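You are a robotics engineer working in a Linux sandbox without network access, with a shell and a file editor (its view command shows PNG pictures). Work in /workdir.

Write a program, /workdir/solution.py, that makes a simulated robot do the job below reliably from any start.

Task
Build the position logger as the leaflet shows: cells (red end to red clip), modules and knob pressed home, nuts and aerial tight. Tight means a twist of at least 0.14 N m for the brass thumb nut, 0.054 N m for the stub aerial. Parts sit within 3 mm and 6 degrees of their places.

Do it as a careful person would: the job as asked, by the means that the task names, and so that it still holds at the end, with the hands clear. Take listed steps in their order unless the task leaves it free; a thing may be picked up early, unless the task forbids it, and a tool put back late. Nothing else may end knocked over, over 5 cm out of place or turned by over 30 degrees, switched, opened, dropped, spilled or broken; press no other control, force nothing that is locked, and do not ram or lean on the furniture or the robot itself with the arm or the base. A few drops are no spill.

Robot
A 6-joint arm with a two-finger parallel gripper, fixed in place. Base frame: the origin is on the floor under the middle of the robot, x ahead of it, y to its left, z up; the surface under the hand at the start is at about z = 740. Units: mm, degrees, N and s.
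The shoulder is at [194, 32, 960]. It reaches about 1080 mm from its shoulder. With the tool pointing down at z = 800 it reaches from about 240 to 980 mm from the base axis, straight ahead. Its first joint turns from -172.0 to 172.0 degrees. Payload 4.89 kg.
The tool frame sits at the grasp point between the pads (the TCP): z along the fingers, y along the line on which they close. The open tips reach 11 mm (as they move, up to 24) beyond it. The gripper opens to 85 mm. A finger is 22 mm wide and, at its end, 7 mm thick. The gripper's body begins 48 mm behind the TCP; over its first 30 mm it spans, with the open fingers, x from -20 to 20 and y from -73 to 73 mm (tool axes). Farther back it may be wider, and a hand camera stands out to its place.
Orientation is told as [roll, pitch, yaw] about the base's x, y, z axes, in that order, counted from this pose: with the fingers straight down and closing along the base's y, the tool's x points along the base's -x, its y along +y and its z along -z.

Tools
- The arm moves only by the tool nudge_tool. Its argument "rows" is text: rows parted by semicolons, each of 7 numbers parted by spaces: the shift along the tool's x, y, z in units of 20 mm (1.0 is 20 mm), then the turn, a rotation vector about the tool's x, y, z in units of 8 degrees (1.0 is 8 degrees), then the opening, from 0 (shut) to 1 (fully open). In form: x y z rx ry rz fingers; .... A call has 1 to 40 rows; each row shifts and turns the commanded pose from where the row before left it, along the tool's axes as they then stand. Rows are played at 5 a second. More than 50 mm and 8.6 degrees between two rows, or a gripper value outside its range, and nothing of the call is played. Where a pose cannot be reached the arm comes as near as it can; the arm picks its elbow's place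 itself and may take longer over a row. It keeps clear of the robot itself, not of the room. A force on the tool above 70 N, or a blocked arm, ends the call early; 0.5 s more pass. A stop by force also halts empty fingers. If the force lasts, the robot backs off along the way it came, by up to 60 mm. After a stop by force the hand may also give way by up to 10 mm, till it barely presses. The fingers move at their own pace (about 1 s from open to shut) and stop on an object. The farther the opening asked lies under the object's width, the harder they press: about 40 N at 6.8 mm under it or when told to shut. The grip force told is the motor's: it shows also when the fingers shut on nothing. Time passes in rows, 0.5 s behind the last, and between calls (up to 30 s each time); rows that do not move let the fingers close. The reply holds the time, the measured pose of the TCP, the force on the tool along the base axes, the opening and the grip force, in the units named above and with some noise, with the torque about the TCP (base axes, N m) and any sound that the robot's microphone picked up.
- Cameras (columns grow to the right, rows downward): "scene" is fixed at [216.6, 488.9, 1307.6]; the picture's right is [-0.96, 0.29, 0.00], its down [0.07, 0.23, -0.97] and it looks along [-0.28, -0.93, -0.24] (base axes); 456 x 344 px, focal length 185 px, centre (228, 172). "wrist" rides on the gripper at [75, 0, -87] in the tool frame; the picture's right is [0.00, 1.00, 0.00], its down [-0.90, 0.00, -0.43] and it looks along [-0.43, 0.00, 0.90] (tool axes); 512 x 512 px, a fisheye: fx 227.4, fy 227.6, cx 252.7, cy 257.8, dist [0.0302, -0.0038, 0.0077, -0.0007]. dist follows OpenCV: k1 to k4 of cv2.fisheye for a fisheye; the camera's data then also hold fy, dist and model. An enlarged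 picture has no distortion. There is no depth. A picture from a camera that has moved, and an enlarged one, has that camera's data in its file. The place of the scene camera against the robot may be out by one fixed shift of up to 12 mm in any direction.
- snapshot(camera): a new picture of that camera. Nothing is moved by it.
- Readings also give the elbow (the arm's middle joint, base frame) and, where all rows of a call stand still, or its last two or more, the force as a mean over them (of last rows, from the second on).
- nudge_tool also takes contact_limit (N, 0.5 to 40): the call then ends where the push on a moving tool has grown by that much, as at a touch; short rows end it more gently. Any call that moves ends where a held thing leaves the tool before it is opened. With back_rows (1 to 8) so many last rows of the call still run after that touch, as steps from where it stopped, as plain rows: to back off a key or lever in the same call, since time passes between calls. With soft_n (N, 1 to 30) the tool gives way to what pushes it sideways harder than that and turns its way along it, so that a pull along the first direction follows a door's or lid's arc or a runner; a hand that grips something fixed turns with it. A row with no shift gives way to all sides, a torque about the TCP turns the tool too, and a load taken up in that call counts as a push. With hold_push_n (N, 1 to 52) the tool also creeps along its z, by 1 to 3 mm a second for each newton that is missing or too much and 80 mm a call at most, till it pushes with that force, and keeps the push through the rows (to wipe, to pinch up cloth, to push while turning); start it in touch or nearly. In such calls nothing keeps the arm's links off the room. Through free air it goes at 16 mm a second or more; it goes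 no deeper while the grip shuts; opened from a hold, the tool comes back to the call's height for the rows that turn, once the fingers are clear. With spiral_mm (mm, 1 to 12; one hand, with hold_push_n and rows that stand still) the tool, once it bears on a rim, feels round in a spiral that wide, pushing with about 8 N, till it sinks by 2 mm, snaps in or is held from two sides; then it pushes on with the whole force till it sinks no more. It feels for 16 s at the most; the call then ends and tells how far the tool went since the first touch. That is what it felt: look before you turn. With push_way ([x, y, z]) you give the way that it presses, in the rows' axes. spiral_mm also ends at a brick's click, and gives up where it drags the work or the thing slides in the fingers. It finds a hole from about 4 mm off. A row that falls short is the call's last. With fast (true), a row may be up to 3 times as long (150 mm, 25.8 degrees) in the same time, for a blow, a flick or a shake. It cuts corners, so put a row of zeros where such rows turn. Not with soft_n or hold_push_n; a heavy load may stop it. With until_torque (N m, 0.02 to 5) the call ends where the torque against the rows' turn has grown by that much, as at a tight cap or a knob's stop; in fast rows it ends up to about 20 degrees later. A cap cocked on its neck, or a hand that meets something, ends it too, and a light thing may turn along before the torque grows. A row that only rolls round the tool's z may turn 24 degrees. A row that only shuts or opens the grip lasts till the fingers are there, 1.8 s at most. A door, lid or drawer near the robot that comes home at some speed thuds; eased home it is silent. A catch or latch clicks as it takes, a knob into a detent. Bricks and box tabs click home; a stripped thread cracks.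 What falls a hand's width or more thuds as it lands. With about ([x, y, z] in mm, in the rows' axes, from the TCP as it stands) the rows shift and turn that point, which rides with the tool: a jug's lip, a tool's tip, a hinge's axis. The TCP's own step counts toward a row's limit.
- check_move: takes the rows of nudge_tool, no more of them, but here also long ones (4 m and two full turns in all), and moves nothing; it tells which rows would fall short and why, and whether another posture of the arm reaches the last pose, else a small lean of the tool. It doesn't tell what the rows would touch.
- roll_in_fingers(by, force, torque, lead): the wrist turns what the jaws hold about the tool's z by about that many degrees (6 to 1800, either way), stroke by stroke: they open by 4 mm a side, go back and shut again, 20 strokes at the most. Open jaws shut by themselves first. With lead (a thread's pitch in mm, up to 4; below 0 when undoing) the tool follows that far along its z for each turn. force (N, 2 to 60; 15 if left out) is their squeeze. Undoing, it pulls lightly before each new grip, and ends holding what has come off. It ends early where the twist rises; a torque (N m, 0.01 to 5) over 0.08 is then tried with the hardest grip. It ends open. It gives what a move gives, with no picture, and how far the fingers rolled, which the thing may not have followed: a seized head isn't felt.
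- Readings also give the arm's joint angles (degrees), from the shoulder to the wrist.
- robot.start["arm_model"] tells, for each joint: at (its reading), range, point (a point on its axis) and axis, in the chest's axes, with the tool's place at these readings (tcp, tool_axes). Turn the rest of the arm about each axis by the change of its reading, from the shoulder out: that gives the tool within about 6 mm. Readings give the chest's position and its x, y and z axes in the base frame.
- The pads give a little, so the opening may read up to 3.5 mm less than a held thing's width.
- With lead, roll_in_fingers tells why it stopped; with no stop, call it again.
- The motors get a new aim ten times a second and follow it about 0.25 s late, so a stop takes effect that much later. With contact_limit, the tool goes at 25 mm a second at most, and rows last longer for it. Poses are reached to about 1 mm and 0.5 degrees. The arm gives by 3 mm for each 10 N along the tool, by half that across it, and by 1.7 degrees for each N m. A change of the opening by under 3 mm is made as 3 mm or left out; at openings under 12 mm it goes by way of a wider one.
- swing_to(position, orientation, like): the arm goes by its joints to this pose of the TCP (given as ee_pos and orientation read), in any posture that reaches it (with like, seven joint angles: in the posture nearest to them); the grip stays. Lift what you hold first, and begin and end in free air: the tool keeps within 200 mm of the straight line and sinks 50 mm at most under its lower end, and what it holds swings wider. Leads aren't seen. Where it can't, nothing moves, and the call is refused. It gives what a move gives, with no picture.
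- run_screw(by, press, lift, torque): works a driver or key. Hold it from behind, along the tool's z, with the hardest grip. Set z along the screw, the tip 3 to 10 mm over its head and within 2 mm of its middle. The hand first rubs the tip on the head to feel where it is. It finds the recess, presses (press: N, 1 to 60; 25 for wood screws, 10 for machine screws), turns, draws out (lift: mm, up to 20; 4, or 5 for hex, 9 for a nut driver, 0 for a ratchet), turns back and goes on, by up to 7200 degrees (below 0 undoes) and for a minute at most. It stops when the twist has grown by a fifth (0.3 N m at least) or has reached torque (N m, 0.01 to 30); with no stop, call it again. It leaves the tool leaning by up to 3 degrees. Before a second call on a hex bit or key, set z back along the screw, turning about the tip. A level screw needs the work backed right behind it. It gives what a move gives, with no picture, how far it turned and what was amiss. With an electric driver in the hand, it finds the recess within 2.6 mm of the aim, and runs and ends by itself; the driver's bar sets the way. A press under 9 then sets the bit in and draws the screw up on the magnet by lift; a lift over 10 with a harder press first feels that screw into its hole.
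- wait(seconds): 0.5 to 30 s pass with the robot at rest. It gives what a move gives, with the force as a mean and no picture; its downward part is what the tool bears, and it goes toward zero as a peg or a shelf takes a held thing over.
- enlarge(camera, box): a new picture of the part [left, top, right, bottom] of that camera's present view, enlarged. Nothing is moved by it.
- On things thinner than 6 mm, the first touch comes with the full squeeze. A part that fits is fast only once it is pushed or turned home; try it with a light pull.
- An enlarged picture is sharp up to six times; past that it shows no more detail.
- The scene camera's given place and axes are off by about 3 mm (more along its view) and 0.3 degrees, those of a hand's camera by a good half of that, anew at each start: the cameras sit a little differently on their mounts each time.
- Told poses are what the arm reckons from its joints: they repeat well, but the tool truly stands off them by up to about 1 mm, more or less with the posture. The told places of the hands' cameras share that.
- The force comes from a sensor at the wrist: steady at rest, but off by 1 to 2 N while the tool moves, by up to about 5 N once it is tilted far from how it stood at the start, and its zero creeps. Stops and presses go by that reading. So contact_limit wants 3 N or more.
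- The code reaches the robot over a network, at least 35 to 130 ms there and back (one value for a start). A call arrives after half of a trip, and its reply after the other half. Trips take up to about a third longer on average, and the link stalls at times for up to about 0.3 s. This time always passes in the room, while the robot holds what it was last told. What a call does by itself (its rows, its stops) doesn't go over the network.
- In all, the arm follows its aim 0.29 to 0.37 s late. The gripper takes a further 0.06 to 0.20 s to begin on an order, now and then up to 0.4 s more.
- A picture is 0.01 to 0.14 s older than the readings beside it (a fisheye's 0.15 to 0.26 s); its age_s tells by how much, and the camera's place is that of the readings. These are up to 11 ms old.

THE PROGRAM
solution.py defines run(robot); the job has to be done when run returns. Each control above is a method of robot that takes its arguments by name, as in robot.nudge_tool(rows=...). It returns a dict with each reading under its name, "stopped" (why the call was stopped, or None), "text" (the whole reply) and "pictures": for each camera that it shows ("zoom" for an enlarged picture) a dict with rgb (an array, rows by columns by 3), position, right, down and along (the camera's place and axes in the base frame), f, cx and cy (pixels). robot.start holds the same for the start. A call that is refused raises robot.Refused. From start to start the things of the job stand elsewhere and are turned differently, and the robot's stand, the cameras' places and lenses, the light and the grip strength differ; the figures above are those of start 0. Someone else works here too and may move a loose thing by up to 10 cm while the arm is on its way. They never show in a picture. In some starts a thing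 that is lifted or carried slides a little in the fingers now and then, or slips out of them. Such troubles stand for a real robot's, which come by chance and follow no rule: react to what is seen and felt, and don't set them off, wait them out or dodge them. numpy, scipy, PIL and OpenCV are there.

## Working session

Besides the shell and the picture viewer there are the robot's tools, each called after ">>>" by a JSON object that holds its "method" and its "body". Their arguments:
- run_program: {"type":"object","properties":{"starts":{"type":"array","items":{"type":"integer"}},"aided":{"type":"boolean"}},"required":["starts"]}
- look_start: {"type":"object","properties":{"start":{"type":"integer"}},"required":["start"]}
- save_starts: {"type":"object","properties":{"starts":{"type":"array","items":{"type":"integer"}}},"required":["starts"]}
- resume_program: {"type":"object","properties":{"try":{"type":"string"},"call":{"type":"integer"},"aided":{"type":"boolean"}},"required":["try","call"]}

Start 0 reads:
time: 0.0
ee_pos: [321.8, -523.0, 1002.6]
orientation: [0.0, 0.0, 0.1]
ft_force: [0.0, -0.3, -0.1]
ft_torque: [0.05, -0.01, -0.01]
finger_gap: 85.1
gripper_force: 0.0
joint angles: [-76.7, 13.4, 0.0, 95.7, 109.2, 90.0, -76.7]
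elbow: [89.9, -94.1, 1373.0]
chest position: [0.0, 0.0, 959.8]
chest axes: [[1.0, 0.0004, 0.0], [-0.0004, 1.0, 0.0], [0.0, 0.0, 1.0]]
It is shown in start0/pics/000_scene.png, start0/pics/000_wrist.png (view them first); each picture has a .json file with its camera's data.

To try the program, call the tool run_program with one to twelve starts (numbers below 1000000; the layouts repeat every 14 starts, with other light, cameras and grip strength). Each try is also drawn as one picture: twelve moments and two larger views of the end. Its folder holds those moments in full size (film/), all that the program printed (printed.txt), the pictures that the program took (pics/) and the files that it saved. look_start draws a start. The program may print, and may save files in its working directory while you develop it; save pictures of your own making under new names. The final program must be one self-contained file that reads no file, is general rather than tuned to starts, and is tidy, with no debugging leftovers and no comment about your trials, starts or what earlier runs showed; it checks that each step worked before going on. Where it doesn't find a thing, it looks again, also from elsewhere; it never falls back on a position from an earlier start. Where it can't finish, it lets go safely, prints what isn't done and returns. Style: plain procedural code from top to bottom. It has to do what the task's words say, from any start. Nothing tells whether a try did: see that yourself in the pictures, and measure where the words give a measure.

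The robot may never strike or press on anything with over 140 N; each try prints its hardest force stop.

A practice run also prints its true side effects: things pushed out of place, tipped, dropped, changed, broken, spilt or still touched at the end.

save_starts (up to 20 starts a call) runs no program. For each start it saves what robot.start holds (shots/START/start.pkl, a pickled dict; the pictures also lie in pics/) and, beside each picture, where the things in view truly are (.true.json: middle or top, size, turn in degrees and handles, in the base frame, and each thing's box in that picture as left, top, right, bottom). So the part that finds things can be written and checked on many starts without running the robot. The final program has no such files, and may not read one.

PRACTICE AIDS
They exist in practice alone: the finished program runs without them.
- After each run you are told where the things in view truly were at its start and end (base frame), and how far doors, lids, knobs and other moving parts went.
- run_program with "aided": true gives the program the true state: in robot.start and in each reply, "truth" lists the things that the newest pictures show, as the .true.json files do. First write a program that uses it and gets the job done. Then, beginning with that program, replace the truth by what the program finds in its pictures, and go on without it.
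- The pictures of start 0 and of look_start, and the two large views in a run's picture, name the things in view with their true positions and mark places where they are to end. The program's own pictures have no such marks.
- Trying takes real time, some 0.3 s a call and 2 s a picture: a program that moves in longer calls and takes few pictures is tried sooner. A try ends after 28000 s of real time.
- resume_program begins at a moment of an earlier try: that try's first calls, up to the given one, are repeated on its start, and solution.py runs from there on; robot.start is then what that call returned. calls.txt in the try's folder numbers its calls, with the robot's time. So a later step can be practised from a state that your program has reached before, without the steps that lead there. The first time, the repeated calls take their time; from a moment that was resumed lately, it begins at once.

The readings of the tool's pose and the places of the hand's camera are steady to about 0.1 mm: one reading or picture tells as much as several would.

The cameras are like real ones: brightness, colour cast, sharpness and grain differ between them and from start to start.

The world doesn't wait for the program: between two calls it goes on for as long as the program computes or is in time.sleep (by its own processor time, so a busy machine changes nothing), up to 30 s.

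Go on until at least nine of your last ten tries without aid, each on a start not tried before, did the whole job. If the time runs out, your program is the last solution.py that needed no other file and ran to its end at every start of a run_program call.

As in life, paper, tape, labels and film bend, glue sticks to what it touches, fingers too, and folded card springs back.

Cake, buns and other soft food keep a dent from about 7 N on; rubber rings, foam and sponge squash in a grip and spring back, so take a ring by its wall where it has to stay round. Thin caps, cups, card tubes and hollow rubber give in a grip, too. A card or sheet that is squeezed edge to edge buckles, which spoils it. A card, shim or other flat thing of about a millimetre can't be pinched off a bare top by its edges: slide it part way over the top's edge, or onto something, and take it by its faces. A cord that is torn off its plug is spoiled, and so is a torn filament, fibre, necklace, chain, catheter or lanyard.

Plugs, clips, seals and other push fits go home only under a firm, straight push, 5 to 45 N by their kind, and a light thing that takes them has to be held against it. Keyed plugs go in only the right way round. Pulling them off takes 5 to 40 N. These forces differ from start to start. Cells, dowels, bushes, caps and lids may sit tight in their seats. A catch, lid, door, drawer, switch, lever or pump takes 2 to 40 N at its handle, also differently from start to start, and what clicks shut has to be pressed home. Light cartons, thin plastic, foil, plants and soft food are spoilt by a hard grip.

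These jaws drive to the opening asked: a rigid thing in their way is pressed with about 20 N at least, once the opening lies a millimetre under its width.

```bash
cd /workdir; ls -laR . | head -50; cat start0/pics/*.json; nproc; python3 -c "import cv2, scipy, numpy; print(cv2.__version__, scipy.__version__, numpy.__version__)"
```

```text
.:
total 16
drwxr-xr-x  4 agent agent 4096 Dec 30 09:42 .
drwxr-xr-x 22 root  root  4096 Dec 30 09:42 ..
drwxr-xr-x  2 agent agent 4096 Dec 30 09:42 pics
drwxr-xr-x  3 agent agent 4096 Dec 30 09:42 start0

./pics:
total 8
drwxr-xr-x 2 agent agent 4096 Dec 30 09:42 .
drwxr-xr-x 4 agent agent 4096 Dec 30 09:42 ..

./start0:
total 12
drwxr-xr-x 3 agent agent 4096 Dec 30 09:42 .
drwxr-xr-x 4 agent agent 4096 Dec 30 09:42 ..
drwxr-xr-x 2 agent agent 4096 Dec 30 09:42 pics

./start0/pics:
total 612
drwxr-xr-x 2 agent agent   4096 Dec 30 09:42 .
drwxr-xr-x 3 agent agent   4096 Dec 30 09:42 ..
-rw-r--r-- 1 agent agent    196 Jan  1  1970 000_scene.json
-rw-r--r-- 1 agent agent 243162 Jan  1  1970 000_scene.png
-rw-r--r-- 1 agent agent    272 Jan  1  1970 000_wrist.json
-rw-r--r-- 1 agent agent 363514 Jan  1  1970 000_wrist.png
{"position": [216.6, 488.9, 1307.6], "right": [-0.9561, 0.2929, 0.0], "down": [0.0692, 0.2258, -0.9717], "along": [-0.2846, -0.9291, -0.2362], "f": 185.0, "cx": 228.0, "cy": 172.0, "age_s": 0.078}{"position": [247.0, -523.1, 1089.6], "right": [0.0003, 1.0, -0.0018], "down": [0.9027, 0.0005, 0.4302], "along": [0.4302, -0.0018, -0.9027], "f": 227.4, "cx": 252.7, "cy": 257.8, "fy": 227.6, "dist": [0.0302, -0.0038, 0.0077, -0.0007], "model": "fisheye", "age_s": 0.242}2
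4.12.0 1.16.1 2.3.5
```

View /workdir/start0/pics/000_scene.png

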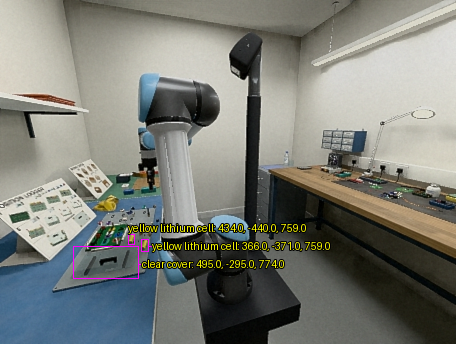

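View /workdir/start0/pics/000_wrist.png

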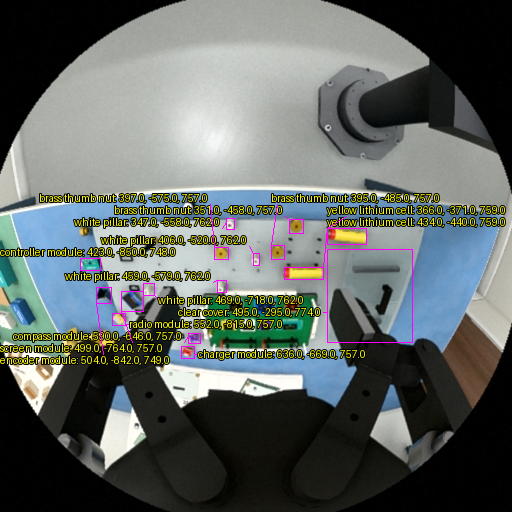

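>>> {"method": "save_starts", "body": {"starts": [0,1,2,3,4,5,6,7,8,9,10,11,12,13]}}

```text
shots/0: start.pkl, pics/000_scene.true.json, pics/000_wrist.true.json
shots/1: start.pkl, pics/000_scene.true.json, pics/000_wrist.true.json
shots/2: start.pkl, pics/000_scene.true.json, pics/000_wrist.true.json
shots/3: start.pkl, pics/000_scene.true.json, pics/000_wrist.true.json
shots/4: start.pkl, pics/000_scene.true.json, pics/000_wrist.true.json
shots/5: start.pkl, pics/000_scene.true.json, pics/000_wrist.true.json
shots/6: start.pkl, pics/000_scene.true.json, pics/000_wrist.true.json
shots/7: start.pkl, pics/000_scene.true.json, pics/000_wrist.true.json
shots/8: start.pkl, pics/000_scene.true.json, pics/000_wrist.true.json
shots/9: start.pkl, pics/000_scene.true.json, pics/000_wrist.true.json
shots/10: start.pkl, pics/000_scene.true.json, pics/000_wrist.true.json
shots/11: start.pkl, pics/000_scene.true.json, pics/000_wrist.true.json
shots/12: start.pkl, pics/000_scene.true.json, pics/000_wrist.true.json
shots/13: start.pkl, pics/000_scene.true.json, pics/000_wrist.true.json
```

>>> {"method": "look_start", "body": {"start": 1}}

```text
time: 0.0
ee_pos: [583.6, -65.9, 1009.6]
orientation: [-0.1, 0.0, 0.0]
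ft_force: [0.0, 0.0, 0.0]
ft_torque: [0.0, 0.02, 0.0]
finger_gap: 85.3
gripper_force: 0.2
joint angles: [-21.9, 5.6, 0.0, 104.0, 109.6, 90.1, -21.9]
elbow: [100.9, -8.9, 1382.9]
chest position: [-0.0, -0.1, 960.0]
chest axes: [[1.0, 0.0, 0.0], [0.0, 1.0, 0.0], [0.0, 0.0, 1.0]]
pictures: runs/002_start1/pics/000_scene.png, runs/002_start1/pics/000_wrist.png
```

```bash
cd /workdir; ls -R shots/0 runs; cat shots/0/pics/000_wrist.true.json; echo; cat shots/0/pics/000_scene.true.json; python3 -c "
import pickle
s=pickle.load(open('shots/0/start.pkl','rb'))
for k,v in s.items():
    if k!='pictures': print(k, v)
for k,v in s['pictures'].items(): print(k,{a:(b if a!='rgb' else b.shape) for a,b in v.items()})
"
```

```text
runs:
002_start1

runs/002_start1:
pics

runs/002_start1/pics:
000_scene.json
000_scene.png
000_wrist.json
000_wrist.png

shots/0:
pics
start.pkl

shots/0/pics:
000_scene.json
000_scene.png
000_scene.true.json
000_wrist.json
000_wrist.png
000_wrist.true.json
{"time_s": 0.0, "things": [{"name": "white pillar", "centre": [459.0, -579.0, 762.0], "size": [10.0, 10.0, 24.0], "yaw": 53.0, "tilt": 0, "foot_top_z": [750.0, 774.0], "box": [217, 280, 226, 292]}, {"name": "white pillar", "centre": [406.0, -520.0, 762.0], "size": [10.0, 10.0, 24.0], "yaw": 140.0, "tilt": 0, "foot_top_z": [750.0, 774.0], "box": [253, 253, 259, 265]}, {"name": "white pillar", "centre": [347.0, -558.0, 762.0], "size": [10.0, 10.0, 24.0], "yaw": -159.0, "tilt": 0, "foot_top_z": [750.0, 774.0], "box": [226, 218, 234, 229]}, {"name": "white pillar", "centre": [469.0, -718.0, 762.0], "size": [10.0, 10.0, 24.0], "yaw": -96.0, "tilt": 0, "foot_top_z": [750.0, 774.0], "box": [143, 283, 154, 295]}, {"name": "clear cover", "centre": [495.0, -295.0, 774.0], "size": [210.0, 140.0, 25.0], "yaw": 0.0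, "tilt": 0, "foot_top_z": [762.0, 787.0], "box": [327, 249, 412, 342]}, {"name": "yellow lithium cell", "centre": [434.0, -440.0, 759.0], "size": [65.0, 18.0, 18.0], "yaw": -90.0, "tilt": 5, "foot_top_z": [749.0, 769.0], "box": [284, 267, 323, 279]}, {"name": "yellow lithium cell", "centre": [366.0, -371.0, 759.0], "size": [65.0, 18.0, 18.0], "yaw": -95.0, "tilt": 0, "foot_top_z": [750.0, 768.0], "box": [327, 228, 366, 244]}, {"name": "controller module", "centre": [423.0, -850.0, 748.0], "size": [47.0, 22.0, 15.0], "yaw": 93.0, "tilt": 0, "foot_top_z": [740.0, 755.0], "box": [80, 258, 100, 270]}, {"name": "compass module", "centre": [590.0, -646.0, 757.0], "size": [20.0, 22.0, 13.0], "yaw": 101.0, "tilt": 0, "foot_top_z": [750.0, 763.0], "box": [188, 333, 200, 343]}, {"name": "radio module", "centre": [552.0, -815.0, 757.0], "size": [26.0, 22.0, 15.0], "yaw": 127.0, "tilt": 0, "foot_top_z": [750.0, 765.0], "box": [112, 313, 125, 325]}, {"name": "charger module", "centre": [636.0, -669.0, 757.0], "size": [22.0, 24.0, 15.0], "yaw": -116.0, "tilt": 0, "foot_top_z": [750.0, 765.0], "box": [181, 346, 194, 358]}, {"name": "screen module", "centre": [499.0, -764.0, 757.0], "size": [35.0, 33.0, 14.0], "yaw": -149.0, "tilt": 0, "foot_top_z": [750.0, 764.0], "box": [121, 291, 143, 311]}, {"name": "encoder module", "centre": [504.0, -842.0, 749.0], "size": [24.0, 26.0, 39.0], "yaw": 17.0, "tilt": 109, "foot_top_z": [731.0, 767.0], "box": [96, 287, 111, 303]}, {"name": "brass thumb nut", "centre": [351.0, -458.0, 757.0], "size": [19.0, 19.0, 14.0], "yaw": 123.0, "tilt": 0, "foot_top_z": [750.0, 764.0], "box": [289, 219, 303, 233]}, {"name": "brass thumb nut", "centre": [395.0, -485.0, 757.0], "size": [19.0, 19.0, 14.0], "yaw": -178.0, "tilt": 0, "foot_top_z": [750.0, 764.0], "box":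 [271, 245, 284, 259]}, {"name": "brass thumb nut", "centre": [397.0, -575.0, 757.0], "size": [19.0, 19.0, 14.0], "yaw": -50.0, "tilt": 0, "foot_top_z": [750.0, 764.0], "box": [214, 247, 228, 259]}]}
{"time_s": 0.0, "things": [{"name": "white pillar", "centre": [459.0, -579.0, 762.0], "size": [10.0, 10.0, 24.0], "yaw": 53.0, "tilt": 0, "foot_top_z": [750.0, 774.0]}, {"name": "white pillar", "centre": [406.0, -520.0, 762.0], "size": [10.0, 10.0, 24.0], "yaw": 140.0, "tilt": 0, "foot_top_z": [750.0, 774.0]}, {"name": "white pillar", "centre": [347.0, -558.0, 762.0], "size": [10.0, 10.0, 24.0], "yaw": -159.0, "tilt": 0, "foot_top_z": [750.0, 774.0]}, {"name": "white pillar", "centre": [469.0, -718.0, 762.0], "size": [10.0, 10.0, 24.0], "yaw": -96.0, "tilt": 0, "foot_top_z": [750.0, 774.0]}, {"name": "clear cover", "centre": [495.0, -295.0, 774.0], "size": [210.0, 140.0, 25.0], "yaw": 0.0, "tilt": 0, "foot_top_z": [762.0, 787.0], "box": [73, 246, 138, 278]}, {"name": "yellow lithium cell", "centre": [434.0, -440.0, 759.0], "size": [65.0, 18.0, 18.0], "yaw": -90.0, "tilt": 5, "foot_top_z": [749.0, 769.0], "box": [128, 234, 134, 244]}, {"name": "yellow lithium cell", "centre": [366.0, -371.0, 759.0], "size": [65.0, 18.0, 18.0], "yaw": -95.0, "tilt": 0, "foot_top_z": [750.0, 768.0], "box": [141, 239, 148, 251]}, {"name": "controller module", "centre": [423.0, -850.0, 748.0], "size": [47.0, 22.0, 15.0], "yaw": 93.0, "tilt": 0, "foot_top_z": [740.0, 755.0]}, {"name": "compass module", "centre": [590.0, -646.0, 757.0], "size": [20.0, 22.0, 13.0], "yaw": 101.0, "tilt": 0, "foot_top_z": [750.0, 763.0]}, {"name": "radio module", "centre": [552.0, -815.0, 757.0], "size": [26.0, 22.0, 15.0], "yaw": 127.0, "tilt": 0, "foot_top_z": [750.0, 765.0]}, {"name": "charger module", "centre": [636.0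, -669.0, 757.0], "size": [22.0, 24.0, 15.0], "yaw": -116.0, "tilt": 0, "foot_top_z": [750.0, 765.0]}, {"name": "screen module", "centre": [499.0, -764.0, 757.0], "size": [35.0, 33.0, 14.0], "yaw": -149.0, "tilt": 0, "foot_top_z": [750.0, 764.0]}, {"name": "encoder module", "centre": [504.0, -842.0, 749.0], "size": [24.0, 26.0, 39.0], "yaw": 17.0, "tilt": 109, "foot_top_z": [731.0, 767.0]}, {"name": "brass thumb nut", "centre": [351.0, -458.0, 757.0], "size": [19.0, 19.0, 14.0], "yaw": 123.0, "tilt": 0, "foot_top_z": [750.0, 764.0]}, {"name": "brass thumb nut", "centre": [395.0, -485.0, 757.0], "size": [19.0, 19.0, 14.0], "yaw": -178.0, "tilt": 0, "foot_top_z": [750.0, 764.0]}, {"name": "brass thumb nut", "centre": [397.0, -575.0, 757.0], "size": [19.0, 19.0, 14.0], "yaw": -50.0, "tilt": 0, "foot_top_z": [750.0, 764.0]}]}stopped None
text time: 0.0
ee_pos: [321.8, -523.0, 1002.6]
orientation: [0.0, 0.0, 0.1]
ft_force: [0.0, -0.3, -0.1]
ft_torque: [0.05, -0.01, -0.01]
finger_gap: 85.1
gripper_force: 0.0
joint angles: [-76.7, 13.4, 0.0, 95.7, 109.2, 90.0, -76.7]
elbow: [89.9, -94.1, 1373.0]
chest position: [0.0, 0.0, 959.8]
chest axes: [[1.0, 0.0004, 0.0], [-0.0004, 1.0, 0.0], [0.0, 0.0, 1.0]]
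time 0.0
ee_pos [321.8, -523.0, 1002.6]
orientation [0.0, 0.0, 0.1]
ft_force [0.0, -0.3, -0.1]
ft_torque [0.05, -0.01, -0.01]
finger_gap 85.1
gripper_force 0.0
joint angles [-76.7, 13.4, 0.0, 95.7, 109.2, 90.0, -76.7]
elbow [89.9, -94.1, 1373.0]
chest position [0.0, 0.0, 959.8]
chest axes [[1.0, 0.0004, 0.0], [-0.0004, 1.0, 0.0], [0.0, 0.0, 1.0]]
arm_model {'at': [-76.67, 13.44, 0.0, 95.71, 109.18, 90.0, -76.71], 'range': [[-170.0, 170.0], [-95.0, 112.0], [0.0, 0.0], [2.0, 164.0], [-66.0, 273.0], [-170.0, 170.0], [-175.0, 175.0]], 'point': [[60.0, 0.0, 0.0], [194.3, 31.8, 0.0], [194.3, 31.8, 0.0], [89.6, -94.5, 413.4], [174.9, -454.8, 284.8], [298.5, -425.6, 284.8], [321.6, -522.9, 184.8]], 'axis': [[0.0, 0.0, 1.0], [0.9731, 0.2305, 0.0], [0.0, 0.0, 0.0], [0.9731, 0.2305, 0.0], [-0.9731, -0.2305, 0.0], [-0.2305, 0.9731, -0.0005], [0.0002, -0.0005, -1.0]], 'slides': [False, False, False, False, False, False, False], 'tcp': [321.6, -523.0, 42.8], 'tool_axes': [[-1.0, -0.0006, -0.0002], [-0.0006, 1.0, -0.0005], [0.0002, -0.0005, -1.0]]}
scene {'position': array([ 216.6,  488.9, 1307.6]), 'right': array([-0.9561,  0.2929,  0.    ]), 'down': array([ 0.0692,  0.2258, -0.9717]), 'along': array([-0.2846, -0.9291, -0.2362]), 'f': 185.0, 'cx': 228.0, 'cy': 172.0, 'age_s': 0.078, 'rgb': (344, 456, 3)}
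wrist {'position': array([ 247. , -523.1, 1089.6]), 'right': array([ 3.0e-04,  1.0e+00, -1.8e-03]), 'down': array([9.027e-01, 5.000e-04, 4.302e-01]), 'along': array([ 0.4302, -0.0018, -0.9027]), 'f': 227.4, 'cx': 252.7, 'cy': 257.8, 'fy': 227.6, 'dist': array([ 0.0302, -0.0038,  0.0077, -0.0007]), 'model': 'fisheye', 'age_s': 0.242, 'rgb': (512, 512, 3)}
```

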